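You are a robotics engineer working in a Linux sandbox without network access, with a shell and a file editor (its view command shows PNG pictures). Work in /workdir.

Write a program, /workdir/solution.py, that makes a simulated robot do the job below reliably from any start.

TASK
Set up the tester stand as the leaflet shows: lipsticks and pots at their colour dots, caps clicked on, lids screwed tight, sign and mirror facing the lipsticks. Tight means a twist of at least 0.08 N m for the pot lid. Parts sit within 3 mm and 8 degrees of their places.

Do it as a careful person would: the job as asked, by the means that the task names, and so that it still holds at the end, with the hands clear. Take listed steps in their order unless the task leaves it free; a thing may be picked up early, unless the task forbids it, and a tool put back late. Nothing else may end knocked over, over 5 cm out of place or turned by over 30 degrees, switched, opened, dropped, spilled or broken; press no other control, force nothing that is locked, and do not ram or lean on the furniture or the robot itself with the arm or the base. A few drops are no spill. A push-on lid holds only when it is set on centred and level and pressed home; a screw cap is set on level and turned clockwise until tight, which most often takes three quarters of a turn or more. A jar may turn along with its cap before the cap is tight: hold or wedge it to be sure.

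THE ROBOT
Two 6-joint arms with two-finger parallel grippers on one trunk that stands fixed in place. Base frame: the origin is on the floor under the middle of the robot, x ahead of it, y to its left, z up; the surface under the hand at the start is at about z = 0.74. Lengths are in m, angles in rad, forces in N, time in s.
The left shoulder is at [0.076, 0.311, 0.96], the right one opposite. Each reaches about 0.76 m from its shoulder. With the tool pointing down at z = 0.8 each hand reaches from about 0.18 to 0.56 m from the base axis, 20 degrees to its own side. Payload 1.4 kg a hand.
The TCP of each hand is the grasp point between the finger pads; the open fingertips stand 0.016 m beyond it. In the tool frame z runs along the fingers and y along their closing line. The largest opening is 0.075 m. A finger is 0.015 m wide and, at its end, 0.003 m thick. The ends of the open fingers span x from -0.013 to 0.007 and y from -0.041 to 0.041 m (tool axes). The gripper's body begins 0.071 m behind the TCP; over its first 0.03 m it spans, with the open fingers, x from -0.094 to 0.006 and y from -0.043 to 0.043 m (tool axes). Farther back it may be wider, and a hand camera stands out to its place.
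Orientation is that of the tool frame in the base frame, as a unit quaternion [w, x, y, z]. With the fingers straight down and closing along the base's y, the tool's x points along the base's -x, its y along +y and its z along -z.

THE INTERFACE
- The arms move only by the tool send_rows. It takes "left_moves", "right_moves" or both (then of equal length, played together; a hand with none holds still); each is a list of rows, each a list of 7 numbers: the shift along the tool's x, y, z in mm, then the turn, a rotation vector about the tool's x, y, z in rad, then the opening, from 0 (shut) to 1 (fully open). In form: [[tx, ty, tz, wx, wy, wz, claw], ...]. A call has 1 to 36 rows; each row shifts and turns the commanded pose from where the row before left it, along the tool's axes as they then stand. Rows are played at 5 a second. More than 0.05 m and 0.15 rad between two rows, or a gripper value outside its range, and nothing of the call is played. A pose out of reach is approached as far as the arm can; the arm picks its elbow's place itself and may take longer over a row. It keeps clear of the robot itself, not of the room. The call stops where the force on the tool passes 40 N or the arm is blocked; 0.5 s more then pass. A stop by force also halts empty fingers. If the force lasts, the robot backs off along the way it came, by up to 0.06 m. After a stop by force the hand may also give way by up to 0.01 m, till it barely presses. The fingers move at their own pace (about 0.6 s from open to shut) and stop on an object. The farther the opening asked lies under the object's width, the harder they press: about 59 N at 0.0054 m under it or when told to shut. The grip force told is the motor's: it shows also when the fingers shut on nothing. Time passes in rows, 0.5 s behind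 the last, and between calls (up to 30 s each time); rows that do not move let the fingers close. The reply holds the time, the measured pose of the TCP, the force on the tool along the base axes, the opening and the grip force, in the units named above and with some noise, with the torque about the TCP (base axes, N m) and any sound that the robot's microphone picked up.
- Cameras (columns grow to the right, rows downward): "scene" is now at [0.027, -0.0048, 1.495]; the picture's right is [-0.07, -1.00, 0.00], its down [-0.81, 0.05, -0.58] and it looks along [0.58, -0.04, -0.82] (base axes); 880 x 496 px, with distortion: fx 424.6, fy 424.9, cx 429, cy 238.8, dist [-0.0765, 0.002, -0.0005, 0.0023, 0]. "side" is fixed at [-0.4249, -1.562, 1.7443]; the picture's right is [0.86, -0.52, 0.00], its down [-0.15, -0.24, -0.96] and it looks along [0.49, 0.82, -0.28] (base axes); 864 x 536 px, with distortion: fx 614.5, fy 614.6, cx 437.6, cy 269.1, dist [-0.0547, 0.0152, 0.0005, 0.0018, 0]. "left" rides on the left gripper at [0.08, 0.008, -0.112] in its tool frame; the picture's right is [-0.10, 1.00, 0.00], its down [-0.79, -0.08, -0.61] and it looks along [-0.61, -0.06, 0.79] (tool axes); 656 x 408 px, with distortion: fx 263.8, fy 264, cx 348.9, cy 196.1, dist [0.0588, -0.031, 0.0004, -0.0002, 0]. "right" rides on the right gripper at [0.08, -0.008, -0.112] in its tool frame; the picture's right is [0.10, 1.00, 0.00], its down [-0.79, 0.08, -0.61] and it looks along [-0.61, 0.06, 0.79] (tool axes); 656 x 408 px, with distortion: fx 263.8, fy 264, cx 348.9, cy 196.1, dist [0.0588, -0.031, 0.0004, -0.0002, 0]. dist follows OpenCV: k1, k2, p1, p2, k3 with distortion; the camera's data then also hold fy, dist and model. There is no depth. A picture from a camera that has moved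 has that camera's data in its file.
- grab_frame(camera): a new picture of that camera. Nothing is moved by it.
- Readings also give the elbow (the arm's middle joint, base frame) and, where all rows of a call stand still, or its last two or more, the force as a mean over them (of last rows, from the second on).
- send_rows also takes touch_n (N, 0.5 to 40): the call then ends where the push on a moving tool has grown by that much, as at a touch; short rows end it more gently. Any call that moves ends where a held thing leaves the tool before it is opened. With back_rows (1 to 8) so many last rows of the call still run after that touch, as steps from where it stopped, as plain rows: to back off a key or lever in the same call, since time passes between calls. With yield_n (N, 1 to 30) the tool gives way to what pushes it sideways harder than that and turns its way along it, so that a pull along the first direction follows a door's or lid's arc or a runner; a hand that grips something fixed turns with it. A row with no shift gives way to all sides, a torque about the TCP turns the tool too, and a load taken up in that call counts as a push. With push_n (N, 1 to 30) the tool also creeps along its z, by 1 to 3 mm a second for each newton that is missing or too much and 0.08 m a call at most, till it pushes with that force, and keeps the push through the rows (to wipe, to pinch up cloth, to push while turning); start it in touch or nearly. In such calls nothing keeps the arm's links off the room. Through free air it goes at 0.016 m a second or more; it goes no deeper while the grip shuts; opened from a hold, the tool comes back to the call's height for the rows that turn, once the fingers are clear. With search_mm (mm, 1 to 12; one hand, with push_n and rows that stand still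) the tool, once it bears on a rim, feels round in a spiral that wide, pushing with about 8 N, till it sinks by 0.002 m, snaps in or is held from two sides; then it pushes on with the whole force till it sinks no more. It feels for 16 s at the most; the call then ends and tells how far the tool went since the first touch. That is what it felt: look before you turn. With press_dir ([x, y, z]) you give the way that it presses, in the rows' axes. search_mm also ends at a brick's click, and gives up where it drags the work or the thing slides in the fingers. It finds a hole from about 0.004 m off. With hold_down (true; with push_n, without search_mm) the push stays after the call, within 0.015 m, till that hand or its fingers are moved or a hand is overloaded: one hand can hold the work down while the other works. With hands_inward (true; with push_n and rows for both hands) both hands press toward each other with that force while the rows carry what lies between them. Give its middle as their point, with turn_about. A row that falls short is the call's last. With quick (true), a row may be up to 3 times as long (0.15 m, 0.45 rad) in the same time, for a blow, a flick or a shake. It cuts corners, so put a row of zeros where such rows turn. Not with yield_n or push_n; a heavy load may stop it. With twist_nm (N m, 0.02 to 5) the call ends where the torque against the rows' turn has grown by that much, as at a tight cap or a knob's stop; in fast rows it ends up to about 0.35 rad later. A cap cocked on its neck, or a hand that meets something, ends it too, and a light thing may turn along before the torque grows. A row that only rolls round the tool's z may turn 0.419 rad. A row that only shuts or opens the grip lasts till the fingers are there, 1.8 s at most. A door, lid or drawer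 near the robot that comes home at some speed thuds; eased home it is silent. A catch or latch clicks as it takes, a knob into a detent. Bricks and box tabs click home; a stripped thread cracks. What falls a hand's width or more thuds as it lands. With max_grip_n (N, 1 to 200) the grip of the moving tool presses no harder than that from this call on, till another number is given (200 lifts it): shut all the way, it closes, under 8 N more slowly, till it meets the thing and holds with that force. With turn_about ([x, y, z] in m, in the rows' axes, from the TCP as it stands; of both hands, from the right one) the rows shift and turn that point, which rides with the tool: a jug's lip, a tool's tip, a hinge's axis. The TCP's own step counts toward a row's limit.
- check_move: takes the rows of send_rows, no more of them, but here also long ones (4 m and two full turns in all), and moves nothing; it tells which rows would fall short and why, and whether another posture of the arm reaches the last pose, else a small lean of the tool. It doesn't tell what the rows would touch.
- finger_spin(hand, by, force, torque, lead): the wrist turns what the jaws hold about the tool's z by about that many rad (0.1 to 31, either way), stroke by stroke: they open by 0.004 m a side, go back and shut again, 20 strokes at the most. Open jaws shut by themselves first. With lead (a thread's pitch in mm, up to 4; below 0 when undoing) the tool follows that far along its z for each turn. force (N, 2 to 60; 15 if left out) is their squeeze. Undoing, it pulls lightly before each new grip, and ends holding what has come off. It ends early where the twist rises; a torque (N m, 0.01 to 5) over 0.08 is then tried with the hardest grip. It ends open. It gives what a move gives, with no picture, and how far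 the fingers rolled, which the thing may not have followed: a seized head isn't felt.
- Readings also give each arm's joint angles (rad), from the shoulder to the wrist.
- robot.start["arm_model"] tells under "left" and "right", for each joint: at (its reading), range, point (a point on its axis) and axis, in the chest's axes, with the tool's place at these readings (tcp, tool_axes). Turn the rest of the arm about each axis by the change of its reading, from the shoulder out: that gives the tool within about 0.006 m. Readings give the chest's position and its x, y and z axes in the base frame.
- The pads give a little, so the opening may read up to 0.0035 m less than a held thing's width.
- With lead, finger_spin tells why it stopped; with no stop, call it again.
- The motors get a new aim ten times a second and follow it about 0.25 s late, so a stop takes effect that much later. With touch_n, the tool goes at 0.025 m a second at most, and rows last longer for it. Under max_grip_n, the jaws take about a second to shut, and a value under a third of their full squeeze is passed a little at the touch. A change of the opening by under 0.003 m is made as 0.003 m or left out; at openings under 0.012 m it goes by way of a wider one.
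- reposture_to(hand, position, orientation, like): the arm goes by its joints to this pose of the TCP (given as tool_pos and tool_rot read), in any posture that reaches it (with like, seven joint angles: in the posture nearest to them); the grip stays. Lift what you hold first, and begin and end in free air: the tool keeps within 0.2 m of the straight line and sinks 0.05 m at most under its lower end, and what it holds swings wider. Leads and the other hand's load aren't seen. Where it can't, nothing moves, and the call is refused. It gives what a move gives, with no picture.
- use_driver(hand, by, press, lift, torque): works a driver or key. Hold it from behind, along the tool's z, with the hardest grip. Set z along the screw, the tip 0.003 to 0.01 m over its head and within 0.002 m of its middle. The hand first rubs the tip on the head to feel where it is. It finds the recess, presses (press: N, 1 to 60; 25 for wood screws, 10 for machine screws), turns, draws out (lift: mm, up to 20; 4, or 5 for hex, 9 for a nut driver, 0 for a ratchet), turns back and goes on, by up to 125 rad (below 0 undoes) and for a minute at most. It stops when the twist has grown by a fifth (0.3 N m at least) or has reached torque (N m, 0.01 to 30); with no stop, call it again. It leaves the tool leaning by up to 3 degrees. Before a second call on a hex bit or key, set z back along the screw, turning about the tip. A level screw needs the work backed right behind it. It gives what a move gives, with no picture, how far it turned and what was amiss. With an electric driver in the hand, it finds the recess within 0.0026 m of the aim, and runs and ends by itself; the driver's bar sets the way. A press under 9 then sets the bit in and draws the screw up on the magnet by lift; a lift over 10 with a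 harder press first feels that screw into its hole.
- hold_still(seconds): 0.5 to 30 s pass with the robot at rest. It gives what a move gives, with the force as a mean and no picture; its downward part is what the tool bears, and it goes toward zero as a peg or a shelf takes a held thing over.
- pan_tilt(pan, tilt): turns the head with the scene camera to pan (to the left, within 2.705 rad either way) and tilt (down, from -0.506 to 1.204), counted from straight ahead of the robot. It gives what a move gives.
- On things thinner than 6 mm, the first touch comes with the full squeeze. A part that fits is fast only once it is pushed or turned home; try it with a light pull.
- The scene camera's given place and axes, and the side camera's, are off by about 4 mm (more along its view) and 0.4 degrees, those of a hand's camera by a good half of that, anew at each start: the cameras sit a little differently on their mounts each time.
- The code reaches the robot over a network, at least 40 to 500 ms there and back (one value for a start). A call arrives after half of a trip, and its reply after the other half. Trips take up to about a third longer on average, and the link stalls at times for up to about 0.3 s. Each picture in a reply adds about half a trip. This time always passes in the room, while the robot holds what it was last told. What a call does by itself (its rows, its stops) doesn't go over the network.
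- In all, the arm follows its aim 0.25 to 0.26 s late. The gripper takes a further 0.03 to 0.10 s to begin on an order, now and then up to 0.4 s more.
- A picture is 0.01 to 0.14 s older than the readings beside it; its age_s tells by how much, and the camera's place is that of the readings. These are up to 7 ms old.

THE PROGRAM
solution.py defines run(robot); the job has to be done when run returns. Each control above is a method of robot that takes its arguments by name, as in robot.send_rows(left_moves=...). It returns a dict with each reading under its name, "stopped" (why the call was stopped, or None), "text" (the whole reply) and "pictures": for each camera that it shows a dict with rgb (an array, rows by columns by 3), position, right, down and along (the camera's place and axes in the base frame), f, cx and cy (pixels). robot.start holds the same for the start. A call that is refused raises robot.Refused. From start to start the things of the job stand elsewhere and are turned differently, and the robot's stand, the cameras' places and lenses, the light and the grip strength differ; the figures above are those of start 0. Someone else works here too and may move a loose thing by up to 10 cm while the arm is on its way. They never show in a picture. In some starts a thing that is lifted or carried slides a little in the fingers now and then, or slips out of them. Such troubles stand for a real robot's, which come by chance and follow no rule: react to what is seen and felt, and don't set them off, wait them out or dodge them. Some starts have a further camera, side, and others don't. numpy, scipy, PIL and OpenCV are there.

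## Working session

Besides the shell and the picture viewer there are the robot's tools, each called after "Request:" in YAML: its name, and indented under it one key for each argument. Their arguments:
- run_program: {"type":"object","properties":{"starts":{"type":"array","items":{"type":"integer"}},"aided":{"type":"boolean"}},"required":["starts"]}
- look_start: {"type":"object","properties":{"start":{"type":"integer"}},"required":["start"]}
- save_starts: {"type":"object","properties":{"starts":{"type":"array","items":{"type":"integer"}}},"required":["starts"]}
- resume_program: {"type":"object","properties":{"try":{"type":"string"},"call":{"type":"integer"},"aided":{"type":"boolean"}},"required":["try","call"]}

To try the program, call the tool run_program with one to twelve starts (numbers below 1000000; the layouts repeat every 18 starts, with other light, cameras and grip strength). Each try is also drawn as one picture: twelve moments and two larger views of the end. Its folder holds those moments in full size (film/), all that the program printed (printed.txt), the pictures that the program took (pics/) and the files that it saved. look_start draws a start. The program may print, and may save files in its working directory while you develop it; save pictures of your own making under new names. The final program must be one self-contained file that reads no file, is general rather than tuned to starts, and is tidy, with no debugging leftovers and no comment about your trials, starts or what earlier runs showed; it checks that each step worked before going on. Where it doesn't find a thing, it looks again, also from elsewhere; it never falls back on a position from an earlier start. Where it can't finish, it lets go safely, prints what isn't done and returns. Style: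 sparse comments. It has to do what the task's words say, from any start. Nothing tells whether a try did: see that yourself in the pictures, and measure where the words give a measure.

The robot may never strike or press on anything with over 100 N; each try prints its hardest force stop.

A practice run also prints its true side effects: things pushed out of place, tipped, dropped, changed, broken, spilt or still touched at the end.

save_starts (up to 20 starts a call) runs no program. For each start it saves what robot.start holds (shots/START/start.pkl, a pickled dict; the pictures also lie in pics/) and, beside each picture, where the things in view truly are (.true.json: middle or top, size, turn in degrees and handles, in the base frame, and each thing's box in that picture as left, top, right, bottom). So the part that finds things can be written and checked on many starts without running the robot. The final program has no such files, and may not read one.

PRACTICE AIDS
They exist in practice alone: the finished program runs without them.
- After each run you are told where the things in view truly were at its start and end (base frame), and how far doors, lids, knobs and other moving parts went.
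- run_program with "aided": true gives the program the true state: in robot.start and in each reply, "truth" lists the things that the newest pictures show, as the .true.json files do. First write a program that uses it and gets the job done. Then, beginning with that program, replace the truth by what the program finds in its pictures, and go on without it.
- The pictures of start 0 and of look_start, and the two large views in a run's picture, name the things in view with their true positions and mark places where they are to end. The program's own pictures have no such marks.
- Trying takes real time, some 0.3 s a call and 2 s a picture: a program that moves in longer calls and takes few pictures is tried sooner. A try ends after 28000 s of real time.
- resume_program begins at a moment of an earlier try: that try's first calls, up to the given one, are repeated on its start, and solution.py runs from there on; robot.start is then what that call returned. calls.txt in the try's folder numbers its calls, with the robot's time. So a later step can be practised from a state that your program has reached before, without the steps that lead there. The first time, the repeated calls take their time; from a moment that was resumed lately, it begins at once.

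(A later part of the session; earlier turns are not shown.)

```bash
cd /workdir; cat src/c_view.py src/d_stand.py
```

```text
# ---------------------------------------------------------------- pictures

# along the finger: z, x of its slanted back, its thickness
FINGER = np.array([[16, -4, 3], [3, -14, 4.5], [-12, -25, 7], [-34, -44, 14], [-47, -66, 18], [-56, -94, 21],
                   [-71, -94, 22]]) * MM
FINGER_FRONT = 6 * MM
WOOD = np.array([180, 160, 128])


def sample(image, uv):
    flat = uv.reshape(-1, uv.shape[-2], 2).astype(np.float32)
    values = cv2.remap(image, flat, None, cv2.INTER_LINEAR, borderMode=cv2.BORDER_REPLICATE)
    return values.reshape(uv.shape[:-1] + image.shape[2:])


def balanced(rgb):
    """The picture with its colours scaled so that the table top looks like WOOD."""
    pixels = rgb[::4, ::4].reshape(-1, 3) + 1.0
    green, blue = pixels[:, 1] / pixels[:, 0], pixels[:, 2] / pixels[:, 0]
    wood = pixels[(np.abs(green - 0.84) < 0.1) & (np.abs(blue - 0.6) < 0.13) & (pixels[:, 0] > 60)]
    if len(wood) < 200:
        return rgb
    bright = wood[wood[:, 0] >= np.median(wood[:, 0])]
    return np.clip(rgb * (WOOD / np.median(bright, 0)).astype(np.float32) + 0.5, 0, 255).astype(np.uint8)


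class View:
    """A picture with the pose T of its camera (x right, y down, z ahead)."""

    def __init__(self, picture):
        axes = np.array([picture["right"], picture["down"], picture["along"]]).T
        self.T = frame(picture["position"], rot(rotvec(axes)))
        self.f = np.array([picture["f"], picture.get("fy", picture["f"])])
        self.c = np.array([picture["cx"], picture["cy"]])
        self.dist = picture.get("dist", [0] * 5)
        self.rgb = balanced(picture["rgb"])
        self.free = np.zeros(self.rgb.shape[:2], np.uint8)
        self.free[3:-3, 3:-3] = 1

    def project(self, points):
        Q = (points - self.T[:3, 3]) @ self.T[:3, :3]
        depth = np.maximum(Q[..., 2], 0.01)
        x, y = Q[..., 0] / depth, Q[..., 1] / depth
        k1, k2, p1, p2 = self.dist[:4]
        r = np.minimum(x * x + y * y, 2.6)
        gain = 1 + k1 * r + k2 * r * r + 2 * (p1 * y + p2 * x)
        return np.stack([x * gain + p2 * r, y * gain + p1 * r], -1) * self.f + self.c

    def sees(self, points):
        return sample(self.free, self.project(points)) > 0

    def hide(self, points, margin=3):
        hull = cv2.convexHull(np.clip(self.project(points), -3000, 3000).astype(np.int32))
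        cv2.fillConvexPoly(self.free, hull, 0)
        cv2.polylines(self.free, [hull], True, 0, 2 * margin)

    def copy(self):
        view = copy.copy(self)
        view.free = self.free.copy()
        return view

    def hide_fingers(self):
        for side in (-1, 1):
            for pair in zip(FINGER, FINGER[1:]):
                self.hide(apply(self.tool, np.array([[x, side * (self.width / 2 + y), z] for z, back, thick in pair
                                                     for x in (FINGER_FRONT, back) for y in (0, thick)])), 5)
        body = itertools.product((-0.094, 0.008), (-0.05, 0.05), (-0.06, -0.1))
        self.hide(apply(self.tool, np.array(list(body))))


@functools.lru_cache(6)
def smoothed(view):
    return cv2.GaussianBlur(view.rgb.astype(np.float32), (0, 0), 0.6)


def straight_edge(a, b, bright, count):
    """Rows of point, tangent and the way to the brighter side."""
    a, b = np.array(a) * MM, np.array(b) * MM
    along = np.linspace(0.1, 0.9, count) if count < 8 else np.linspace(0.04, 0.96, count)
    return np.c_[a + along[:, None] * (b - a), np.tile(np.r_[unit(b - a), bright], (count, 1))]


def round_edge(centre, radius, bright, count):
    a = (np.arange(count) + 0.5) * 2 * np.pi / count
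    out = np.c_[np.cos(a), np.sin(a), 0 * a]
    return np.c_[(out * radius + centre) * MM, np.cross(EZ, out), out * bright]


def box_edge(x0, x1, y0, y1, z, bright, nx, ny):
    return np.vstack([straight_edge((x0, y0, z), (x1, y0, z), -bright * EY, nx),
                      straight_edge((x0, y1, z), (x1, y1, z), bright * EY, nx),
                      straight_edge((x0, y0, z), (x0, y1, z), -bright * EX, ny),
                      straight_edge((x1, y0, z), (x1, y1, z), bright * EX, ny)])


def behind_boxes(points, eye, boxes):
    d = eye - points
    d = np.where(np.abs(d) < 1e-9, 1e-9, d)[:, None]
    t0, t1 = (boxes[:, 0] + 2e-4 - points[:, None]) / d, (boxes[:, 1] - 2e-4 - points[:, None]) / d
    enter, leave = np.minimum(t0, t1).max(2), np.maximum(t0, t1).min(2)
    return ((enter < leave) & (leave > 0) & (enter < 1)).any(1)


def image_edges(view, edges, T):
    uv = view.project(apply(T, edges[:, :3]))
    tangent = unit(view.project(apply(T, edges[:, :3] + 1e-4 * edges[:, 3:6])) - uv)
    normal = tangent[:, ::-1] * (1, -1)
    bright = view.project(apply(T, edges[:, :3] + 1e-4 * edges[:, 6:])) - uv
    return uv, normal * np.sign((bright * normal).sum(1))[:, None]


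def nearest_peak(strength, offsets, reach):
    """For each profile of edge strengths, the offset and height of the peak that is strong and near."""
    inner = strength[:, 1:-1]
    peaks = (inner >= strength[:, 2:]) & (inner >= strength[:, :-2])
    merit = np.where(peaks, np.sqrt(np.maximum(inner, 0)) * np.exp(-0.5 * (offsets[1:-1] / reach) ** 2), 0)
    i, rows = merit.argmax(1) + 1, np.arange(len(merit))
    a, b, c = strength[rows, i - 1], strength[rows, i], strength[rows, i + 1]
    fraction = 0.5 * (a - c) / np.minimum(a - 2 * b + c, -1e-6)
    return offsets[i] + fraction * (offsets[1] - offsets[0]), np.where(merit.max(1) > 0, b, 0)


def edge_misses(view, edges, T, reach, signed):
    """For each edge, how far off it lies in the picture, how strong it is, and how it moves with T."""
    uv, normal = image_edges(view, edges, T)
    offsets = np.arange(-reach - 1, reach + 1.01, 0.5)
    profile = sample(smoothed(view), uv[:, None] + offsets[:, None] * normal[:, None])
    rise = profile[:, 2:] - profile[:, :-2]
    miss, height = nearest_peak(rise.mean(2) if signed else norm(rise) / 1.7 - 1.5, offsets[1:-1], reach)
    return np.c_[miss, height, np.stack([((view.project(apply(T @ twist(1e-5 * e), edges[:, :3])) - uv) * normal).sum(1)
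                                         for e in np.eye(6)], 1) / 1e-5]


def firmness(sigma):
    return np.diag(np.asarray(sigma) ** -2.0)


def fit_edges(sights, T, prior, stiffness, reaches, signed=True):
    """Fits a pose to pairs of view and edges; returns it, its information matrix and the share of edges found."""
    for reach in reaches:
        rows = np.vstack([edge_misses(view, edges, T, reach, signed) for view, edges in sights])
        miss, height, J = rows[:, 0], rows[:, 1], rows[:, 2:]
        away, step = untwist(inv(prior) @ T), np.zeros(6)
        for _ in range(5):
            weight = np.clip((height - 1.5) / 10, 0, 1) / (1 + (4 * (miss - J @ step) / reach) ** 2) ** 2
            H = J.T @ (J * weight[:, None])
            step = np.linalg.solve(H + stiffness, J.T @ (weight * miss) - stiffness @ away)
        T = T @ twist(step)
    return T, H, np.mean((np.abs(miss) < 0.7) & (height > 2.5))


def slide_edges(view, edges, poses, reach):
    """Of the poses, the one whose edges match best after a shift in the picture; and that shift."""
    smooth = cv2.GaussianBlur(np.log(smoothed(view).mean(2) + 20), (0, 0), 1.3)
    gradient = np.dstack([cv2.Sobel(smooth, cv2.CV_32F, 1, 0), cv2.Sobel(smooth, cv2.CV_32F, 0, 1)])
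    gradient *= (view.free / (norm(gradient) + 0.25))[..., None]
    gx, gy = np.pad(gradient.transpose(2, 0, 1), ((0, 0), (reach, reach), (reach, reach)))
    size, best = 2 * reach + 1, (-np.inf,)
    for T in poses:
        uv, normal = image_edges(view, edges, T)
        inside = (uv > 0).all(1) & (uv < np.array(view.free.shape[::-1]) - 1).all(1)
        score = np.zeros((size, size), np.float32)
        for (u, v), (a, b) in zip(uv[inside].round().astype(int), normal[inside].tolist()):
            score += a * gx[v:v + size, u:u + size] + b * gy[v:v + size, u:u + size]
        if score.max() > best[0]:
            best = score.max(), T, np.array(np.unravel_index(score.argmax(), score.shape))[::-1] - reach
    return best[1:]


# ---------------------------------------------------------------- the stand, in mm of its own frame

HOLES, HOLE_Y, STEP_TOP = (-100, -50, 0, 50, 100), -46, 26.4
POCKETS, RING, POCKET_Y, DECK, POCKET_TOP = (-98, -34, 30), 98, 10, 20, 34
RAILS, SLOT_Y, RAIL_TOP = ((-128.1, 32.2), (41, 131)), 63.4, 40


def stand_model():
    edges = [box_edge(-135, 135, -68.1, -24.2, STEP_TOP, -1, 30, 8),
             round_edge((RING, POCKET_Y, POCKET_TOP), 17.4, 1, 24),
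             round_edge((RING, POCKET_Y, POCKET_TOP), 21.4, -1, 24)]
    boxes = [((-135, -68.1, 0), (135, -24.2, STEP_TOP)), ((-140, -75, 0), (140, 75, 6)),
             ((-135, -24, 0), (135, 55, DECK))]
    for x in HOLES:
        edges += [round_edge((x, HOLE_Y, STEP_TOP), 10, 1, 20), round_edge((x, -61.9, STEP_TOP), 4.7, 1, 10)]
    for x in POCKETS:
        edges.append(round_edge((x, POCKET_Y, DECK + 0.3), 4.6, 1, 10))
        for half, bright in ((18.8, 1), (23.1, -1)):
            edges.append(box_edge(x - half, x + half, POCKET_Y - half, POCKET_Y + half, POCKET_TOP, bright, 7, 7))
        for u, v in ((-21, 0), (21, 0), (0, -21), (0, 21)):
            a, b = (2.1, 23.1) if u else (23.1, 2.1)
            boxes.append(((x + u - a, POCKET_Y + v - b, 0), (x + u + a, POCKET_Y + v + b, POCKET_TOP)))
    for x0, x1 in RAILS:
        count = int((x1 - x0) / 8)
        edges += [box_edge(x0, x1, 55.5, 72.9, RAIL_TOP, -1, count, 4),
                  box_edge(x0 + 4.1, x1 - 4.1, 60.9, 65.8, RAIL_TOP, 1, count, 2)]
        boxes.append(((x0, 55.5, 0), (x1, 72.9, RAIL_TOP)))
    return np.vstack(edges), np.array(boxes) * MM


STAND_EDGES, STAND_BOXES = stand_model()
STAND_OUTLINE = np.array([((-140, -75, 0), (140, 75, 7)), ((-135, -68, 0), (135, 55, STEP_TOP)),
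                          ((-121, -13, 0), (120, 33, POCKET_TOP)), ((-128, 55, 0), (131, 73, RAIL_TOP))]) * MM


def fit_fingers(view):
    """The tool's pose as its fingers show it, with the information matrix and the share of edges that match."""
    inner = np.array([[4, 0, 16], [-4.9, 0, 16], [-12.2, 0, 8], [-18.7, 0, 0], [-24.9, 0, -10], [-32.5, 0, -22]])
    outer = np.array([[6, 2.9, 15], [6.6, 4.3, 5], [7.1, 5.6, -5], [7.6, 7.3, -15], [8.1, 11, -25]])
    tip = np.array([[6, 0.5, 16], [6, 1.3, 16]])
    edges = []
    for side in (-1, 1):
        for line, bright in ((inner, -side * EY), (outer, side * EY), (tip, EZ)):
            line = (line + (view.width / MM / 2 + 0.4) * EY) * (1, side, 1)
            edges += [straight_edge(a, b, bright, 4) for a, b in zip(line, line[1:])]
    edges = np.vstack(edges)
    view.free[:] = 1
    T, shift = slide_edges(view, edges, [shifted(view.tool, view.T[:3, 2] * d) for d in np.arange(-9, 10, 3) * MM], 20)
    T = shifted(T, view.T[:3, :2] @ (shift / view.f * 0.145))
    return fit_edges([(view, edges)], T, view.tool, firmness([0.004] * 3 + [0.006] * 3), (4, 3, 2, 1.5, 1.5))


def stand_edges_in(view, T):
    points = STAND_EDGES[:, :3]
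    return STAND_EDGES[view.sees(apply(T, points)) & ~behind_boxes(points, apply(inv(T), view.T[:3, 3]), STAND_BOXES)]


def fit_stand(view, prior, sigma, slide=0):
    """The stand's pose near the prior, its information matrix, and the share of its edges that match."""
    T, reaches = prior, (3, 2, 1.5, 1.5)
    if slide:
        along, eye = view.T[:3, 2], view.T[:3, 3]
        turns = np.radians(np.arange(-2, 2.1, 2) if slide < 25 else np.arange(-8, 8.1, 2))
        poses = [frame(eye + along * depth, rot(along * turn)) @ frame(-eye) @ prior
                 for turn in turns for depth in ((0,) if slide < 25 else (-0.012, 0, 0.012))]
        edges = STAND_EDGES[~behind_boxes(STAND_EDGES[:, :3], apply(inv(T), eye), STAND_BOXES)]
        T, shift = slide_edges(view, edges[::2], poses, slide)
        points = apply(T, edges[::25, :3])
        goal = view.project(points) + shift
        swing = gauss_newton(lambda w: (view.project((points - eye) @ rot(w).T + eye) - goal).ravel(), np.zeros(3), 2)[0]
        T, reaches = frame(eye, rot(swing)) @ frame(-eye) @ T, (6, 5, 4, 3) + reaches
    edges = stand_edges_in(view, T)
    if len(edges) < 40:
        return prior, np.zeros((6, 6)), 0.0
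    return fit_edges([(view, edges)], T, prior, firmness(sigma), reaches)


def flattened(T):
    return upright(T[0, 3], T[1, 3], TABLE, heading(T[:3, 0]))


class Floor:
    """A grid over the table on which pictures are laid flat."""

    def __init__(self, cell, x=(0.16, 0.82), y=(-0.66, 0.58)):
        self.cell = cell
        self.xy = np.dstack(np.meshgrid(np.arange(*x, cell), np.arange(*y, cell), indexing="ij"))

    def pixels(self, view, z):
        return view.project(np.dstack([self.xy, np.full(self.xy.shape[:2], z)]))

    def best(self, image, shape, radius, yaws, allowed):
        """Score, x, y and yaw of the best match for each yaw; shape gives the template from its own x and y."""
        grid = np.arange(-int(radius / self.cell), int(radius / self.cell) + 1) * self.cell
        x, y = np.meshgrid(grid, grid, indexing="ij")
        for yaw in yaws:
            kernel = shape(np.cos(yaw) * x + np.sin(yaw) * y, np.cos(yaw) * y - np.sin(yaw) * x)
            score = cv2.filter2D(image, -1, np.float32(kernel)) * allowed
            at = np.unravel_index(score.argmax(), score.shape)
            yield score[at], *self.xy[at], yaw


def framed(half_x, half_y, rim):
    """Template of a rectangle against its surroundings."""
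    def shape(x, y):
        out = np.maximum(np.abs(x) - half_x, np.abs(y) - half_y)
        inside, outside = out < 0, (out > 0) & (out < rim)
        return inside / inside.sum() - outside / outside.sum()
    return shape


def find_stand(view):
    floor = Floor(4 * MM)
    red, _, blue = cv2.split(sample(view.rgb.astype(np.float32), floor.pixels(view, TABLE + 0.025)))
    white = np.clip((blue / (red + 1) - 0.78) / 0.12, 0, 1) * np.clip((blue - 108) / 20, 0, 1)
    yaws, allowed = np.radians(np.arange(0, 180, 3)), (floor.xy[..., 0] < 0.68) & (np.abs(floor.xy[..., 1]) < 0.42)
    guesses = sorted(floor.best(white, framed(0.136, 0.072, 0.014), 0.18, yaws, allowed))
    sigma = (0.03, 0.03, 0.005, 0.007, 0.007, 0.2)
    for _, x, y, yaw in guesses[:-13:-3]:
        fits = [fit_stand(view, upright(x, y, TABLE, yaw + turn), sigma, 8) for turn in (0, np.pi)]
        T, _, share = max(fits, key=lambda fit: fit[2])
        if share > 0.5:
            return T
    return None


def calibrate(arm, sightings, stands):
    """Fits the arm's model to sightings of the stand, and of the fingers (those without a stand)."""
    n, trust = len(arm.x), np.ones(len(sightings))

    def residual(y):
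        arm.tune(y[:n])
        slack = y[n:].reshape(-1, 3)
        rows = [(arm.x - CALIBRATION_MEAN) / CALIBRATION_SIGMA, (slack / (0.0015, 0.0015, 0.004)).ravel()]
        for weight, (k, q, drag, seen, root) in zip(trust, sightings):
            target = inv(arm.mount)
            if k is not None:
                target = target @ inv(arm.model(q, drag)) @ stands[k] @ upright(*slack[k, :2], 0, slack[k, 2])
            rows.append(weight * root @ untwist(inv(seen) @ target))
        return np.concatenate(rows)

    y = np.r_[arm.x, np.zeros(3 * len(stands))]
    for step in range(5):
        y = gauss_newton(residual, y, 1)[0]
        misfit = norm(residual(y)[len(y):].reshape(-1, 6)) / trust
        if step:
            if misfit.max() < 7:
                break
            trust = 1 / (1 + (misfit / 7) ** 4) ** 0.5
    return misfit


def sighting(k, view, T, H, noise):
    covariance = np.linalg.inv(H / 0.25 + np.eye(6)) + np.diag(np.square(noise))
    return k, view.q, view.drag, inv(view.T) @ T, np.linalg.cholesky(np.linalg.inv(covariance)).T
```

```bash
cd /workdir; cat src/e_parts.py src/e_search.py
```

```text
# ---------------------------------------------------------------- colours and shapes

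PAINTS = {
    "red": [(150, 25, 35), (85, 24, 22)], "orange": [(200, 102, 45), (145, 75, 38)],
    "pink": [(195, 110, 150), (130, 68, 80)], "purple": [(82, 36, 98), (46, 24, 46)],
    "brown": [(100, 54, 34), (66, 42, 30)], "green": [(85, 122, 88)], "yellow": [(165, 145, 68)],
    "blue": [(75, 108, 148)], "gold": [(130, 90, 30), (75, 58, 25)],
    "copper": [(112, 70, 58), (70, 48, 46), (175, 125, 115), (42, 28, 26)], "swab": [(125, 120, 115), (200, 198, 195)],
    "white": [(215, 218, 220)], "mat": [(80, 87, 94)], "wood": [(175, 155, 124)], "card": [(112, 98, 72)],
    "black": [(22, 22, 22)], "rose": [(135, 95, 110)], "clear": [], "frost": [], "open": []}
PAINT = {name: i for i, name in enumerate(PAINTS)}


def paint_table():
    """For each paint and each colour of 32 x 32 x 32, how likely the colour shows that paint."""
    def features(rgb):
        r, g, b = np.log(np.asarray(rgb) + 12.0)
        return (r - b) / 2 ** 0.5 + 1j * (r + b - 2 * g) / 6 ** 0.5, (r + g + b) / 3

    chroma, light = features(np.indices((32, 32, 32)).reshape(3, -1) * 8 + 3.5)
    table = np.zeros((len(PAINTS), len(light)), np.float32)
    for row, tones in zip(table, PAINTS.values()):
        for tone, level in map(features, tones):
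            off = (chroma - tone) * np.exp(-1j * np.angle(tone))
            along, across = 0.05 + 0.2 * abs(tone), 0.035 + 0.07 * abs(tone)
            far = (off.real / along) ** 2 + (off.imag / across) ** 2 + ((light - level) / 0.4) ** 2
            row += np.exp(-far / 2) / (along * across) ** 0.5
    weight = np.where(np.arange(len(table)) < PAINT["white"], 0.2, 1)[:, None]
    weight[PAINT["swab"]] = 0.01
    return np.float32(table / (table * (1 - weight) + (table * weight).sum(0) + 0.3))


PAINT_TABLE = paint_table()


def likeness(paint, rgb):
    coarse = (rgb >> 3).astype(np.int32)
    return PAINT_TABLE[paint, coarse[..., 0] << 10 | coarse[..., 1] << 5 | coarse[..., 2]]


def tone(rgb):
    """Lightness and warmth of colours."""
    red, green, blue = np.moveaxis(rgb + np.float32(5), -1, 0)
    return np.log(green), (red - blue) / (red + blue)


def sheen(inside, outside):
    """How much one tone looks like the other seen through clear plastic: greyer on wood, lighter elsewhere."""
    (light, warm), (light_out, warm_out) = inside, outside
    greyer = np.clip((warm_out - warm) / 0.06, -1, 1) * (light > light_out - 0.3)
    lighter = np.clip((light - light_out) / 0.14, -1, 1) * (warm < np.maximum(warm_out, 0) + 0.03)
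    return np.where(warm_out > 0.1, greyer, lighter)


def seen_mean(values, free):
    return (values * free).sum(1) / (free.sum(1) + 2)


CIRCLE = np.array([(np.cos(a), np.sin(a)) for a in np.arange(48) * np.pi / 24])


def oblong(x, y):
    return np.array([(x, y), (-x, y), (-x, -y), (x, -y)], float)


class Shape:
    """Bodies that are each an outline swept along a profile of (scale, z in mm, paint from there on)."""

    def __init__(self, *bodies):
        self.bodies, seams, spots = [], [], []
        for outline, profile in bodies:
            scale, z = np.array([row[:2] for row in profile], float).T
            paints = [PAINT[row[2]] for row in profile[:-1]]
            self.bodies.append((outline, scale * MM, z * MM + np.arange(len(z)) * 1e-9))
            corner = np.dstack([outline * scale[:, None, None], np.tile(z[:, None], len(outline))]) * MM
            onward = np.roll(corner, -1, 1)
            middle = (corner[1:] + corner[:-1] + onward[1:] + onward[:-1]) / 4
            normal = unit(np.cross(onward[1:] - corner[:-1], corner[1:] - onward[:-1]))
            flat = len(outline) == 4
            for i, j in np.ndindex(middle.shape[:2]):
                lines = [(corner[i, j], corner[i + 1, j], (i, j - 1))]
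                if i and (flat or j % 3 == 0):
                    lines.append((corner[i, j], onward[i, j], (i - 1, j)))
                for a, b, other in lines:
                    sharp = normal[i, j] @ normal[other] < 0.8 or paints[i] != paints[other[0]]
                    faces = [np.r_[unit(middle[f] - (a + b) / 2), normal[f], paints[f[0]]] for f in ((i, j), other)]
                    count = int(min(norm(b - a) / (3.5 * MM) + 1, 14))
                    seams += [np.r_[a + (b - a) * (k + 0.5) / count, unit(b - a), sharp, *faces] for k in range(count)]
                if norm(corner[i + 1, j] - corner[i, j]) > 2.5 * MM and (flat or j % 4 == 0):
                    for s, t in itertools.product((0.2, 0.5, 0.8) if flat else (0.5,), (0.3, 0.7)):
                        low, high = corner[i:i + 2, j] * (1 - s) + onward[i:i + 2, j] * s
                        spots.append(np.r_[low + (high - low) * t, normal[i, j], paints[i]])
        self.seams, self.spots = np.array(seams), np.array(spots)
        self.size = np.abs(self.seams[:, :3]).max(0) * (2, 2, 1)
        self.middle = self.size * EZ / 2
        self.round = all(len(outline) > 4 for outline, _ in bodies)
        self.hull = self.seams[ConvexHull(self.seams[:, :3]).vertices, :3]

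    def shaded(self, points, eye):
        """Whether the shape itself lies between the points and the eye."""
        path = points[:, None] + unit(eye - points)[:, None] * (1.6 ** np.arange(9) * MM)[:, None]
        inside = False
        for outline, scale, z in self.bodies:
            out = norm(path[..., :2]) if len(outline) > 4 else (np.abs(path[..., :2]) / outline[0]).max(-1)
            inside |= (out < 0.97 * np.interp(path[..., 2], z, scale, 0, 0)).any(1)
        return inside

    def outline(self, eye):
        """The edges that show from the eye, and the paint inside each (-1 for a mere crease)."""
        s = self.seams
        first, second = (np.einsum("ij,ij->i", eye - s[:, :3], s[:, k:k + 3]) > 0 for k in (10, 17))
        keep = (first ^ second) | (first & second & (s[:, 6] > 0))
        s, first, second = s[keep], first[keep], second[keep]
        inside = np.where(first[:, None], s[:, 7:14], s[:, 14:21])
        paint = np.where(first & second & (s[:, 13] == s[:, 20]), -1, inside[:, 6])
        keep = ~self.shaded(s[:, :3], eye)
        return np.c_[s[:, :6], inside[:, :3]][keep], paint[keep].astype(int)

    @functools.cache
    def template(self, direction, distance):
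        eye = self.middle + unit(np.array(direction, float)) * 1.3 ** distance
        edges, inner = self.outline(eye)
        painted = (inner >= 0) & (inner != PAINT["open"])
        edges, inner = edges[painted], inner[painted]
        spots = self.spots[(unit(eye - self.spots[:, :3]) * self.spots[:, 3:6]).sum(1) > 0.4]
        spots = spots[~self.shaded(spots[:, :3], eye) & (spots[:, 6] < PAINT["clear"])]
        spots, few = spots[::len(spots) // 24 + 1], slice(None, None, len(edges) // 56 + 1)
        return edges[few], inner[few], spots[:, :3], spots[:, 6].astype(int)

    def match(self, view, R, centres, blur):
        """For the shape's middle at each of the centres: how well the view agrees, and the share of it in sight."""
        eye = (view.T[:3, 3] - centres.mean(0)) @ R
        if self.round:
            R, eye = R @ rot(heading(eye) * EZ), np.array([np.hypot(eye[0], eye[1]), 0, eye[2]])
        edges, inner, spots, paints = self.template(tuple(np.round(unit(eye) * 16)), round(np.log(norm(eye)) / 0.262))
        feet = centres - R @ self.middle
        gap = image_edges(view, edges, frame(feet.mean(0), R))[1] * (1.1 + blur * view.f[0] / norm(eye))
        uv = view.project(np.vstack([edges[:, :3], spots]) @ R.T + feet[:, None])
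        uv, on = uv[:, :len(edges)], uv[:, len(edges):]
        free = sample(view.free, uv)
        score = seen_mean(self.rim(view, inner, uv, gap), free)
        if len(spots):
            score = 0.6 * score + 0.4 * seen_mean(likeness(paints, sample(view.rgb, on)), sample(view.free, on))
        return score, free.mean(1)

    def rim(self, view, paints, uv, gap):
        inside, outside = sample(view.rgb, uv + gap), sample(view.rgb, uv - gap)
        contrast = np.minimum(norm(inside - np.float32(outside)) / 140, 0.35)
        return 0.65 * (likeness(paints, inside) - likeness(paints, outside)) + contrast

    def score(self, views, R, centres, blur=0.0):
        scores, shares = np.array([self.match(view, R, centres, blur) for view in views]).transpose(1, 0, 2)
        return (scores * shares).sum(0) / (shares.sum(0) + 0.1)

    def height(self, R):
        """How high the middle is when the shape rests on a level surface."""
        return ((self.middle - self.hull) @ R[2]).max()


class Clear(Shape):
    """A clear tube with a frosted top and a gold ring that shows through it."""

    def outline(self, eye):
        edges, paints = super().outline(eye)
        ring = round_edge((0, 0, 1.2), 9.3, 1, 16)
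        keep = (paints != PAINT["open"]) | (edges[:, 2] < 1 * MM)
        return np.vstack([edges[keep], ring]), np.r_[paints[keep], [PAINT["gold"]] * len(ring)]

    def rim(self, view, paints, uv, gap):
        tones = [tone(sample(view.rgb, uv + k * gap)) for k in (-2, -0.7, 0, 0.7, 2)]
        warm = np.array([warmth for _, warmth in tones])
        ring = np.clip((warm[1:4].max(0) - (warm[0] + warm[4]) / 2) / 0.06 - 0.3, -0.3, 1)
        return np.where(paints == PAINT["gold"], ring, sheen(tone(sample(view.rgb, uv + gap)), tone(sample(view.rgb, uv - gap))))


class Plate(Shape):
    """A plate with a coloured border whose foot is hidden in a slot."""

    def __init__(self, width, paint):
        super().__init__(slab(width, 4, 100, paint))
        self.spots = self.spots[:0]

    def outline(self, eye):
        edges, paints = super().outline(eye)
        return edges[edges[:, 2] > 0.016], paints[edges[:, 2] > 0.016]


def slab(x, y, z, paint):
    return oblong(x / 2, y / 2), [(0, 0, paint), (1, 0, paint), (1, z, paint), (0, z)]


def lipstick(shade):
    return Shape((CIRCLE, [(0, 0, shade), (9.3, 0, shade), (9.3, 30, "gold"), (7.3, 30, "gold"), (7.3, 48, shade),
                           (6.3, 48.1, shade), (6.1, 61, shade), (5, 65, shade), (2.8, 67.3, shade), (0, 68)]))


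def pot(shade):
    return Shape(slab(35.6, 35.6, 27, shade), (CIRCLE, [(14.5, 27, shade), (14.5, 35, shade), (12.5, 36, "white"), (0, 36)]))


LID = Shape((CIRCLE, [(0, 0, "gold"), (16, 0, "gold"), (16, 9, "gold"), (0, 9)]))
CUP = Shape((CIRCLE, [(0, 0, "copper"), (16.5, 0, "copper"), (16.5, 50, "copper"), (11, 50, "open"),
                      (12, 62, "swab"), (13, 67, "swab"), (0, 69)]))
CAP = Clear((CIRCLE, [(0, 0, "open"), (10, 0, "open"), (10, 2.4, "clear"), (10, 43, "frost"), (0, 43)]))
SIGN, MIRROR = Plate(150, "rose"), Plate(80, "black")
HOOP = Shape((CIRCLE, [(10, 0, "open"), (14.5, 0, "wood"), (14.5, 8, "wood"), (10, 8, "open"), (10, 0)]))
MAT, BIN = Shape(slab(220, 250, 6, "mat")), Shape(slab(210, 280, 90, "card"))
LEAFLET, STAND = Shape(slab(420, 4, 300, "white")), Shape(slab(280, 150, 32, "white"))


# ---------------------------------------------------------------- finding things

def lattice(reach, step, dimensions=2):
    line = np.arange(-round(reach / step), round(reach / step) + 1) * step
    return np.array([p + (0,) * (3 - dimensions) for p in itertools.product(line, repeat=dimensions)])


def posed(shape, centre, R):
    return frame(centre - R @ shape.middle, R)


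def find_fixture(view, shape, around, reach, lean=0.0, turns=(0,)):
    """Pose of a large thing that stands on the table, about square to the robot."""
    centre, yaw = np.r_[around[:2], 0], -np.pi / 2
    for step, turns in ((0.008, turns), (0.004, (-0.02, 0, 0.02)), (0.002, (-0.01, 0, 0.01)), (0.001, (0,))):
        options = []
        for turn in turns:
            R = rot((yaw + turn) * EZ) @ rot(-lean * EX)
            centres = lattice(reach, step) + (*centre[:2], TABLE + shape.height(R))
            scores = shape.score([view], R, centres, step / 2)
            options.append((scores.max(), centres[scores.argmax()], yaw + turn, R))
        score, centre, yaw, R = max(options, key=lambda option: option[0])
        reach = 2 * step
    return posed(shape, centre, R), score


def find_mats(view):
    floor = Floor(6 * MM)
    image = likeness(PAINT["mat"], sample(view.rgb, floor.pixels(view, TABLE)))
    guesses = [next(floor.best(image, framed(0.125, 0.11, 0.02), 0.15, [0], floor.xy[..., 1] * side < -0.08))
               for side in (-1, 1)]
    return [find_fixture(view, MAT, guess[1:3], 0.016, turns=(-0.08, -0.04, 0, 0.04, 0.08))[0] for guess in guesses]


def level(mats, points):
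    """Height of the table or the mat under the points."""
    on = [(np.abs(apply(inv(mat), points)[..., :2]) < MAT.size[:2] / 2 + 2 * MM).all(-1) for mat in mats]
    return TABLE + MAT.size[2] * np.any(on, 0)


def clue_map(views, floor, paint, height):
    """Where, at this height over the table, the views agree on the paint."""
    total, count = 0.3 * np.log(0.08), 0.3
    for view in views:
        uv = floor.pixels(view, TABLE + height)
        rgb, free = sample(view.rgb, uv), np.float32(sample(view.free, uv))
        image = likeness(PAINT[paint], rgb)
        if paint == "clear":
            share = cv2.GaussianBlur(free, (0, 0), 4) + 0.001
            around = [cv2.GaussianBlur(channel * free, (0, 0), 4) / share for channel in tone(rgb)]
            image = np.maximum(sheen(tone(rgb), around), 0)
        weight = cv2.GaussianBlur(free, (0, 0), 1.3) / (1 + (norm(floor.xy - view.T[:2, 3]) / (view.T[2, 3] - TABLE)) ** 4)
        total, count = total + weight * np.log(cv2.GaussianBlur(image * free, (0, 0), 1.3) + 0.08), count + weight
    return np.exp(total / count) - 0.08


def likely_spots(views, clue, obstacles, count):
    """The likeliest places of a thing of one paint, at one of some heights, with a second paint close by."""
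    (paint, heights, partner), floor = clue, Floor(4 * MM, x=(0.2, 0.8))
    score = np.max([clue_map(views, floor, paint, height) for height in heights], 0)
    if partner:
        score *= cv2.dilate(clue_map(views, floor, partner, 0.02), np.ones((11, 11))) + 0.02
    points = np.dstack([floor.xy, np.full(score.shape, TABLE + 0.008)])
    for obstacle in obstacles:
        score *= distances(points, obstacle) > 0.003
    for _ in range(count):
        xy = floor.xy[np.unravel_index(score.argmax(), score.shape)]
        yield xy
        score[norm(floor.xy - xy) < 0.022] = 0


def best_views(views, point, count):
    around = point + lattice(0.02, 0.02)
    merit = [view.sees(around).mean() ** 2 * view.f[0] / (norm(point - view.T[:3, 3]) + 0.15)
             * ((point - view.T[:3, 3]) @ view.T[:3, 2] > 0.05) for view in views]
    return [views[i] for i in np.argsort(merit)[::-1][:count] if merit[i] > 0]


def attitude(bearing, tilt):
    return rot(bearing * EZ) @ rot(tilt * EY)


def climb(shape, views, mats, centre, angles, step, leaning):
    """Improves the place of a resting thing and each of its angles."""
    def best(angles, reach):
        R, centres = attitude(*angles), centre + lattice(reach, step)
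        centres[:, 2] = level(mats, centre) + shape.height(R)
        scores = shape.score(views, R, centres, step / 2)
        return scores.max(), centres[scores.argmax()], angles

    score, centre, angles = best(angles, 2 * step)
    for k in [0] * bool(not shape.round or abs(np.sin(angles[1])) > 0.01) + [1] * leaning:
        for sign in (-1, 1):
            for _ in range(4):
                option = best(angles + sign * np.eye(2)[k] * step * 50, step)
                if option[0] < score + 0.002:
                    break
                score, centre, angles = option
    return score - 0.04 * leaning, centre, angles, leaning


def search(shape, views, mats, xy, tilts, reach=0.02):
    """The score and the pose of the shape, resting in its best way near xy."""
    centre = np.r_[xy, TABLE + 0.02]
    views, options = best_views(views, centre, 5), []
    if not views:
        return 0.0, None
    for tilt in tilts:
        bearings = np.arange(0, 360, 30) if tilt % 180 else [0] if shape.round else np.arange(0, 90, 15)
        for bearing in bearings:
            R = attitude(*np.radians((bearing, tilt)))
            centres = lattice(reach, 0.004 if tilt % 180 else 0.003) + centre
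            centres[:, 2] = level(mats, centres) + shape.height(R)
            scores = shape.score(views[:3], R, centres, 0.002)
            options.append((scores.max(), centres[scores.argmax()], np.radians((bearing, tilt)), tilt % 90 > 0))
    ranked = sorted(options[1:], key=lambda option: -option[0])
    options = [climb(shape, views, mats, centre, angles, 0.002, leaning)
               for _, centre, angles, leaning in options[:1] + ranked[:3]]
    _, centre, angles, leaning = max(options, key=lambda option: option[0])
    score, centre, angles, _ = climb(shape, views, mats, centre, angles, 0.001, leaning)
    return score, posed(shape, centre, attitude(*angles))


def find_plate(shape, views, around, reach):
    centre, yaw = apply(around, shape.middle), heading(around[:3, 0])
    views = best_views(views, centre, 4)
    for step, turn in ((0.003, 0.06), (0.001, 0.02)):
        centres = centre + lattice(reach, step)
        scores = np.array([shape.score(views, rot((yaw + k * turn) * EZ), centres, step / 3) for k in (-1, 0, 1)])
        k, i = np.unravel_index(scores.argmax(), scores.shape)
        centre, yaw, reach = centres[i], yaw + (k - 1) * turn, step
    return scores.max(), posed(shape, centre, rot(yaw * EZ))


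def fit_shape(shape, view, prior, axes, shift, turn):
    """The pose near the prior that the view shows, and its score. Shift and turn tell how freely the shape may
    move along and about the axes."""
    shifts = np.array(list(itertools.product(*(np.arange(-8, 8.1) * MM if s > 0.0015 else [0] for s in shift)))) @ axes.T
    freest, centre, options = np.argmax(turn), apply(prior, shape.middle), []
    for angle in np.arange(-3, 4) * 0.05 if turn[freest] > 0.02 else [0]:
        R = rot(axes[:, freest] * angle) @ prior[:3, :3]
        scores = shape.score([view], R, centre + shifts) - 5 * norm(shifts) - 0.3 * abs(angle)
        options.append((scores.max(), posed(shape, centre + shifts[scores.argmax()], R)))
    T = max(options, key=lambda option: option[0])[1]
    edges, paints = shape.outline(apply(inv(T), view.T[:3, 3]))
    edges = edges[view.sees(apply(T, edges[:, :3])) & (paints >= 0)]
    if len(edges) < 10:
        return prior, 0.0
    edges[:, :3] -= shape.middle
    ways = np.kron(np.eye(2), prior[:3, :3].T @ axes)
    stiffness = ways @ firmness(np.r_[shift, turn]) @ ways.T + np.diag([0] * 5 + [1e8 * shape.round])
    middle = frame(shape.middle)
    T = fit_edges([(view, edges)], T @ middle, prior @ middle, stiffness, (2.5, 2, 1.5, 1.5), False)[0] @ inv(middle)
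    return T, shape.score([view], T[:3, :3], apply(T, shape.middle[None]))[0]
```

```bash
cd /workdir; cat src/f_space.py src/g_kinds.py src/h_cell.py
```

```text
# ---------------------------------------------------------------- free space

def solid(T, size, cylinder=False):
    """An obstacle that stands on the origin of T."""
    return inv(T @ frame(size[2] / 2 * EZ)), np.array(size) / 2, cylinder


def block(low, high, T=np.eye(4)):
    low, high = np.array(low), np.array(high)
    return solid(T @ frame(np.r_[(low + high)[:2] / 2, low[2]]), high - low)


def distances(points, obstacle):
    back, half, cylinder = obstacle
    p = np.abs(apply(back, points))
    if cylinder:
        p = np.stack([np.hypot(p[..., 0], p[..., 1]), 0 * p[..., 0], p[..., 2]], -1)
    return norm(np.maximum(p - half, 0)) + np.minimum((p - half).max(-1), 0)


def clearance(points, obstacles, enough=0.03):
    low, high = points.min(0), points.max(0)
    middle, radius = (low + high) / 2, norm(high - low) / 2 + enough
    near = [(back, half, cylinder) for back, half, cylinder in obstacles
            if (np.abs(back[:3, :3] @ middle + back[:3, 3]) < half + radius).all()]
    return min([enough] + [distances(points, obstacle).min() for obstacle in near])


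@functools.lru_cache(32)
def hand_points(opening):
    """Points on the surface of the fingers, the gripper's body and the camera, in the tool frame."""
    points = []
    for z in np.array([16, 10, 3, -4, -12, -20, -28, -37, -47, -56]) * MM:
        back, thick = (np.interp(-z, -FINGER[:, 0], FINGER[:, i]) for i in (1, 2))
        for x in np.linspace(back, FINGER_FRONT, int((FINGER_FRONT - back) / 0.011) + 2):
            points += [(x, side * (opening / 2 + y), z) for side in (-1, 1) for y in (0, thick)]
    points += itertools.product(np.linspace(-0.094, 0.006, 8), np.linspace(-0.046, 0.046, 8), (-0.06,))
    points += itertools.product(np.linspace(-0.096, 0.008, 6), (-0.05, 0, 0.05), (-0.075, -0.095))
    points += itertools.product((-0.096, -0.07, -0.015), (-0.025, 0, 0.025), (-0.115, -0.15))
    points += itertools.product((0.07, 0.087, 0.104), (-0.02, 0, 0.02), (-0.104, -0.136))
    points += [(x, 0, -0.118) for x in (0.01, 0.03, 0.05)]
    return np.array(points)


def wrist_points(arm, q):
    """Points on the wrist's motors, which do not roll with the tool."""
    points = itertools.product((-0.135, -0.1, -0.044, -0.015), (-0.028, 0.028), (-0.138, -0.195))
    return apply(arm.model(np.r_[q[:5], 0], 0), np.array(list(points)))


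ROBOT_PLATE = block((-0.2, -0.44, 0.83), (0.17, 0.44, 0.9))


# ---------------------------------------------------------------- the parts and their places

class Kind:
    """A sort of part. Holds are pairs of height and width in mm; only the first serves to seat it."""

    def __init__(self, name, shape, hand, holds, squeeze, lean, clue=None, tilts=(0,), count=1):
        self.name, self.shape, self.hand, self.holds, self.squeeze = name, shape, hand, holds, squeeze
        self.lean, self.clue, self.tilts, self.count = lean, clue, tilts, count


POTS = [Kind(shade + " pot", pot(shade), "right", [(23, 35.6), (34, 29)], 30, 30, ("white", [0.042], shade))
        for shade in ("green", "yellow", "blue")]
LIDS = Kind("lid", LID, "right", [(8.5, 32)], 20, 0, ("gold", [0.013], None), count=3)
SWAB_CUP = Kind("swab cup", CUP, "right", [(36, 32.8), (26, 32.8), (44, 32.8), (13, 32.8)], 30, 30, ("copper", [0.027], None),
                (0, 50, 90))
LIPSTICKS = [Kind(shade + " lipstick", lipstick(shade), "left", [(23, 18.6), (15, 18.6), (39, 14.6)], 20, 30,
                  ("gold", [0.013, 0.042], shade), (0, 30, 60, 90))
             for shade in ("red", "orange", "pink", "purple", "brown")]
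CAPS = Kind("cap", CAP, "left", [(28, 20), (20, 20), (35, 20)], 14, 20, ("clear", [0.017, 0.049], None), (0, 90, 180), 5)
THE_MIRROR = Kind("mirror", MIRROR, "right", [], 30, 30)
THE_SIGN = Kind("sign", SIGN, "left", [], 30, 30)
HOOPS = Kind("hoop", HOOP, "left", [], 0, 0, ("wood", [0.014], "mat"), count=5)
KINDS = [THE_MIRROR, THE_SIGN, *POTS, SWAB_CUP, LIDS, *(LIPSTICKS[i] for i in (0, 2, 3, 1, 4)), CAPS]
HOLDERS = {THE_SIGN: (0, (-0.001, 0.089, 0.006)), THE_MIRROR: (1, (0.044, 0.089, 0.006))}


class Seat:
    """A place in the stand's frame, with the height at which a part's foot first meets it."""

    def __init__(self, kind, x, y, floor, rim):
        self.kind, self.T, self.depth = kind, frame(np.array([x, y, floor]) * MM), (rim - floor) * MM

    def reach(self, grasp):
        """How deep the part goes in before the fingers have to let go."""
        return self.depth if self.kind in (LIDS, CAPS) else min(self.depth, grasp.height - 9 * MM)


HOLE_FLOOR, SLOT_FLOOR = 6, 20
STEPS = [[Seat(kind, x, POCKET_Y, DECK, POCKET_TOP) for kind, x in zip(POTS, POCKETS)],
         [Seat(LIDS, x, POCKET_Y, DECK + 29, DECK + 36) for x in POCKETS],
         [Seat(SWAB_CUP, RING, POCKET_Y, DECK, POCKET_TOP)],
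         [Seat(kind, x, HOLE_Y, HOLE_FLOOR, STEP_TOP) for kind, x in zip(LIPSTICKS, HOLES)],
         [Seat(CAPS, x, HOLE_Y, HOLE_FLOOR + 30, HOLE_FLOOR + 68) for x in HOLES],
         [Seat(THE_MIRROR, 86, SLOT_Y, SLOT_FLOOR, RAIL_TOP)],
         [Seat(THE_SIGN, -48, SLOT_Y, SLOT_FLOOR, RAIL_TOP)]]


class Part:
    def __init__(self, kind, T):
        self.kind, self.shape, self.T, self.seat = kind, kind.shape, T, None

    def middle(self):
        return apply(self.T, self.shape.middle)

    def solid(self):
        return solid(self.T, np.maximum(self.shape.size, (0, 0.01, 0)), self.shape.round)

    def hide(self, view):
        view.hide(apply(self.T, self.shape.hull), 1)


class Table:
    """What is known of the things on the table."""

    def __init__(self, view, stand):
        self.stand, self.parts = stand, []
        self.mats = find_mats(view)
        bins = [find_fixture(view, BIN, apply(mat, np.array([x, -0.035, 0])), 0.008)[0]
                for mat, x in zip(self.mats, (-0.241, 0.241))]
        self.leaflet = find_fixture(view, LEAFLET, (self.mats[0] + self.mats[1])[:2, 3] / 2 + (0.24, 0), 0.07,
                                    np.radians(30), (-0.08, -0.04, 0, 0.04, 0.08))[0]
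        self.fixed = [ROBOT_PLATE, block((-0.21, 0, 0), (0.21, 0.1, 0.3), self.leaflet)]
        self.fixed += [solid(T, BIN.size + (0.004, 0.004, 0.004)) for T in bins]

    def place_stand(self, T):
        T = flattened(T)
        for part in self.parts:
            if part.seat:
                part.T = T @ inv(self.stand) @ part.T
        self.stand = T

    def obstacles(self, *without):
        boxes = [block(low, high, self.stand) for low, high in STAND_OUTLINE]
        return self.fixed + boxes + [part.solid() for part in self.parts if part not in without]

    def loose(self, kind):
        return [part for part in self.parts if part.kind is kind and not part.seat]

    def holder(self, kind):
        mat, at = HOLDERS[kind]
        return self.mats[mat] @ frame(at)

    def identify(self, views, kinds):
        """Finds the loose parts of these kinds anew."""
        views = [view.copy() for view in views]
        self.parts = [part for part in self.parts if part.seat or part.kind not in kinds]
        for part, view in itertools.product(self.parts, views):
            if part.seat or part.kind is THE_MIRROR:
                part.hide(view)
        for kind in kinds:
            wanted = kind.count - sum(part.kind is kind for part in self.parts)
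            if kind in (CAPS, HOOPS):
                for view in views:
                    view.hide(apply(self.stand, STAND.hull), 1)
                    view.hide(apply(self.leaflet, LEAFLET.hull), 1)
                    for part in self.parts:
                        part.hide(view)
            if not wanted:
                continue
            if kind in HOLDERS:
                found = [find_plate(kind.shape, views, self.holder(kind), 0.009)]
            else:
                found = [search(kind.shape, views, self.mats, xy, kind.tilts)
                         for xy in likely_spots(views, kind.clue, self.obstacles(), 3 * wanted + 1)]
            for score, T in sorted(found, key=lambda pair: -pair[0]):
                if wanted and score > (0.15 if kind in HOLDERS else 0.3) and clearance(apply(T, kind.shape.middle[None]), self.obstacles()) > 0.002:
                    wanted -= 1
                    self.parts.append(Part(kind, T))
                    print("found", kind.name, round(score, 2), self.parts[-1].middle(), T[:3, 2].round(2))
                    for view in views if kind is not THE_SIGN else ():
                        self.parts[-1].hide(view)

    def unhidden(self, view, part):
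        """The view without what stands before the part."""
        view, eye = view.copy(), view.T[:3, 3]
        for other in self.parts:
            if other is not part and other.kind is not HOOPS and 0.03 < norm(other.middle() - eye) < norm(part.middle() - eye):
                other.hide(view)
        return view

    def spot(self, part, view):
        """Finds the part anew near where it was; tells whether it is there."""
        views, R = [self.unhidden(view, part)], part.T[:3, :3]
        if part.kind in HOLDERS:
            score, T = find_plate(part.shape, views, part.T, 0.009)
        else:
            tilt = np.degrees(np.arccos(np.clip(R[2, 2], -1, 1)))
            leaning = bool(abs(wrap(tilt, 90)) > 7)
            tilt = tilt if leaning else round(tilt / 90) * 90
            angles = np.array([heading(R[:, 2] if tilt % 180 else R[:, 0]), np.radians(tilt)])
            centre = part.middle()
            for step in (0.003, 0.002, 0.001):
                score, centre, angles, _ = climb(part.shape, views, self.mats, centre, angles, step, leaning)
            other = search(part.shape, views, self.mats, centre[:2], part.kind.tilts)
            print("spot", part.kind.name, round(score, 2), round(other[0], 2), (centre - part.middle()) * 1e3)
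            score, T = other if other[0] > score + 0.1 else (score, posed(part.shape, centre, attitude(*angles)))
        if score > 0.28:
            part.T = T
        return score > 0.28

    def sharpen(self, part, view):
        """Fits the part's edges; tells whether it is still there."""
        view = self.unhidden(view, part)
        lean = 0.05 if abs(wrap(np.arccos(np.clip(part.T[2, 2], -1, 1)), np.pi / 2)) > 0.1 else 0.008
        T, found = fit_shape(part.shape, view, part.T, np.eye(3), (0.004, 0.004, 0.0005), (lean, lean, 0.1))
        score = part.shape.score([view], T[:3, :3], apply(T, part.shape.middle[None]))[0]
        print("sharpen", round(found, 2), round(score, 2), (apply(T, part.shape.middle) - part.middle()) * 1e3)
        if score > 0.22:
            part.T = T
        return score > 0.22
# ---------------------------------------------------------------- moving and looking

SAFE = TABLE + 0.135
LOOSE = (0.05, 0.05, 0.05, 0.2, 0.2, 0.2)
# azimuth from the arm's own direction, tilt, roll (degrees), distance, place along the stand
SIGHTS = ((0, 10, 0, 0.16, 0), (0, 10, 55, 0.13, 0.05), (25, 25, -40, 0.13, -0.05), (-25, 25, -70, 0.13, 0.04),
          (0, 35, 20, 0.17, -0.03))
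# place ahead of the mat's middle and outward from it, azimuth
SURVEY = ((-0.24, 0, 0), (-0.1, 0.04, 25), (-0.08, -0.08, -20), (0.02, -0.07, 20), (0.03, 0.06, -25))


class Cell:
    """The robot, moving over the table and looking at it."""

    def __init__(self, robot):
        self.robot = robot
        self.arms = {name: Arm(robot, name) for name in ("left", "right")}
        self.active, self.table, self.head = None, None, np.eye(4)
        self.stands, self.sightings = [], {arm: [] for arm in self.arms.values()}

    def outline(self, arm):
        points = hand_points(arm.opening)
        return np.vstack([points, apply(arm.hold, arm.held.shape.hull)]) if arm.held else points

    def raised(self, arm, T, height):
        """Joints for T lifted until hand and load are this high."""
        for _ in range(2):
            q = arm.nearest(shifted(T, max(0, height - apply(T, self.outline(arm))[:, 2].min()) * EZ))
            T = arm.model(q, 0)
        return q

    def route(self, arm, T):
        """Joint targets for the lowest way to T that passes well over everything."""
        goal = arm.nearest(T)
        obstacles, points = self.table.obstacles(arm.held) if self.table else [], self.outline(arm)
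        options = []
        for height in TABLE + np.array([0.06, 0.085, 0.11, 0.135, 0.17] if self.table else [0.17]):
            up, over = self.raised(arm, arm.pose(), height), self.raised(arm, T, height)
            count = int(np.abs(over - up).max() / 0.25) + 1
            across = [self.raised(arm, arm.model(up + (over - up) * i / count, 0), height) for i in range(1, count)]
            way = [up, *across, over]
            gap = min(clearance(apply(arm.model(a + (b - a) * t, 0), points), obstacles, 0.018)
                      for a, b in zip(way, way[1:]) for t in (0, 0.25, 0.5, 0.75, 1))
            options.append((gap, way))
            if gap >= 0.018:
                break
        path = [arm.q]
        for q in max(options, key=lambda option: option[0])[1] + [goal]:
            if np.abs(q - path[-1]).max() > 0.012:
                path.append(q)
        return path[1:-1] + [goal]

    def travel(self, arm, T):
        if self.active not in (None, arm):
            self.park(self.active)
        self.active = arm
        stopped = arm.drive(self.route(arm, T), FAST)
        if stopped:
            raise Setback("the arm was stopped on its way: " + stopped)

    def park(self, arm):
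        self.active = arm
        self.travel(arm, frame((0.24, -0.52 * arm.side, 0.97), pointing(-0.8 * arm.side, 0.1)))
        self.active = None

    def overview(self):
        if self.active:
            self.park(self.active)
        view = View(self.robot.grab_frame(camera="scene")["pictures"]["scene"])
        view.T = self.head @ view.T
        return view

    def locate_stand(self):
        for pan, tilt in ((-0.08, 1.0), (0.1, 1.1), (-0.25, 0.9)):
            if pan != -0.08 or not self.table:
                self.robot.pan_tilt(pan=pan, tilt=tilt)
            view = self.overview()
            T = find_stand(view)
            if T is None:
                continue
            if not self.table:
                self.head = flattened(T) @ inv(T)
                view.T = self.head @ view.T
                self.table = Table(view, flattened(T))
            self.table.place_stand(T)
            return view
        raise Setback("the stand is not to be seen")

    def facing(self, arm, target, azimuth=0.0, tilt=0.0, roll=0.0, distance=0.13):
        """A reachable pose from which the hand camera sees the target clear of the fingers."""
        radial = heading(target - (0.06, -0.3 * arm.side, 0))
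        for more in np.radians(np.arange(0, 50, 5)):
            R = pointing(radial + azimuth, tilt + more, roll)
            T = frame(target - R[:, 2] * distance, R)
            T = shifted(T, max(0, SAFE - apply(T, self.outline(arm))[:, 2].min()) * EZ)
            if arm.joints(T) is not None and clearance(apply(T, self.outline(arm)), self.table.obstacles()) > 0.015:
                return T
        return None

    def sight_fingers(self, arm):
        self.travel(arm, frame((0.3, -0.25 * arm.side, 0.93), pointing(0, -0.15)))
        view = arm.look()
        seen, H, share = fit_fingers(view)
        if share > 0.6:
            self.sightings[arm].append(sighting(None, view, seen, H, (2e-4, 2e-4, 2e-4, 5e-3, 5e-3, 5e-3)))

    def sight_stand(self, arm, sights):
        """Looks at the stand from several sides and calibrates the arm on it."""
        stand, sightings, seen_count = self.table.stand, self.sightings[arm], 0
        self.stands.append(stand)
        for azimuth, tilt, roll, distance, along in sights:
            T = self.facing(arm, apply(stand, np.array([along, 0, 0.03])), *np.radians((azimuth, tilt, roll)), distance)
            if T is None:
                continue
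            self.travel(arm, T)
            view = arm.look()
            for slide in (24, 55) if len(sightings) > 2 else (55,):
                seen, H, share = fit_stand(view, stand, LOOSE, slide)
                if share > 0.6:
                    sightings.append(sighting(len(self.stands) - 1, view, seen, H, (3e-4,) * 3 + (1e-3,) * 3))
                    misfit = calibrate(arm, sightings, self.stands)
                    print(arm.name, round(share, 2), (untwist(inv(stand) @ seen) * 1e3).round(1), misfit.round(0))
                    seen_count += misfit[-1] < 15
                    break
        return seen_count

    def survey(self, arm, kinds, views):
        """Looks over the arm's side of the table and finds these kinds of parts anew."""
        mat, views = self.table.mats[arm.side > 0], list(views)
        arm.opening = OPEN
        for ahead, outward, azimuth in SURVEY:
            target = mat[:3, 3] + (ahead, -outward * arm.side, 0.01)
            T = self.facing(arm, target, np.radians(azimuth) * arm.side, distance=0.15)
            if T is not None:
                self.travel(arm, T)
                views.append(arm.look())
        self.table.identify(views, kinds)

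    def see_stand(self, view):
        """The stand's pose in this view's own terms."""
        view = view.copy()
        for part in self.table.parts:
            if (part.T[:3, 3] - view.T[:3, 3]) @ view.T[:3, 2] > 0.02:
                part.hide(view)
        for slide in (0, 12):
            T, _, share = fit_stand(view, self.table.stand, (0.004, 0.004, 0.002, 0.005, 0.005, 0.02), slide)
            if share > 0.55:
                print("stand", round(share, 2), (untwist(inv(self.table.stand) @ T) * 1e3).round(1))
                self.table.place_stand(T)
                return T
        raise Setback("the stand is not where it was")
```

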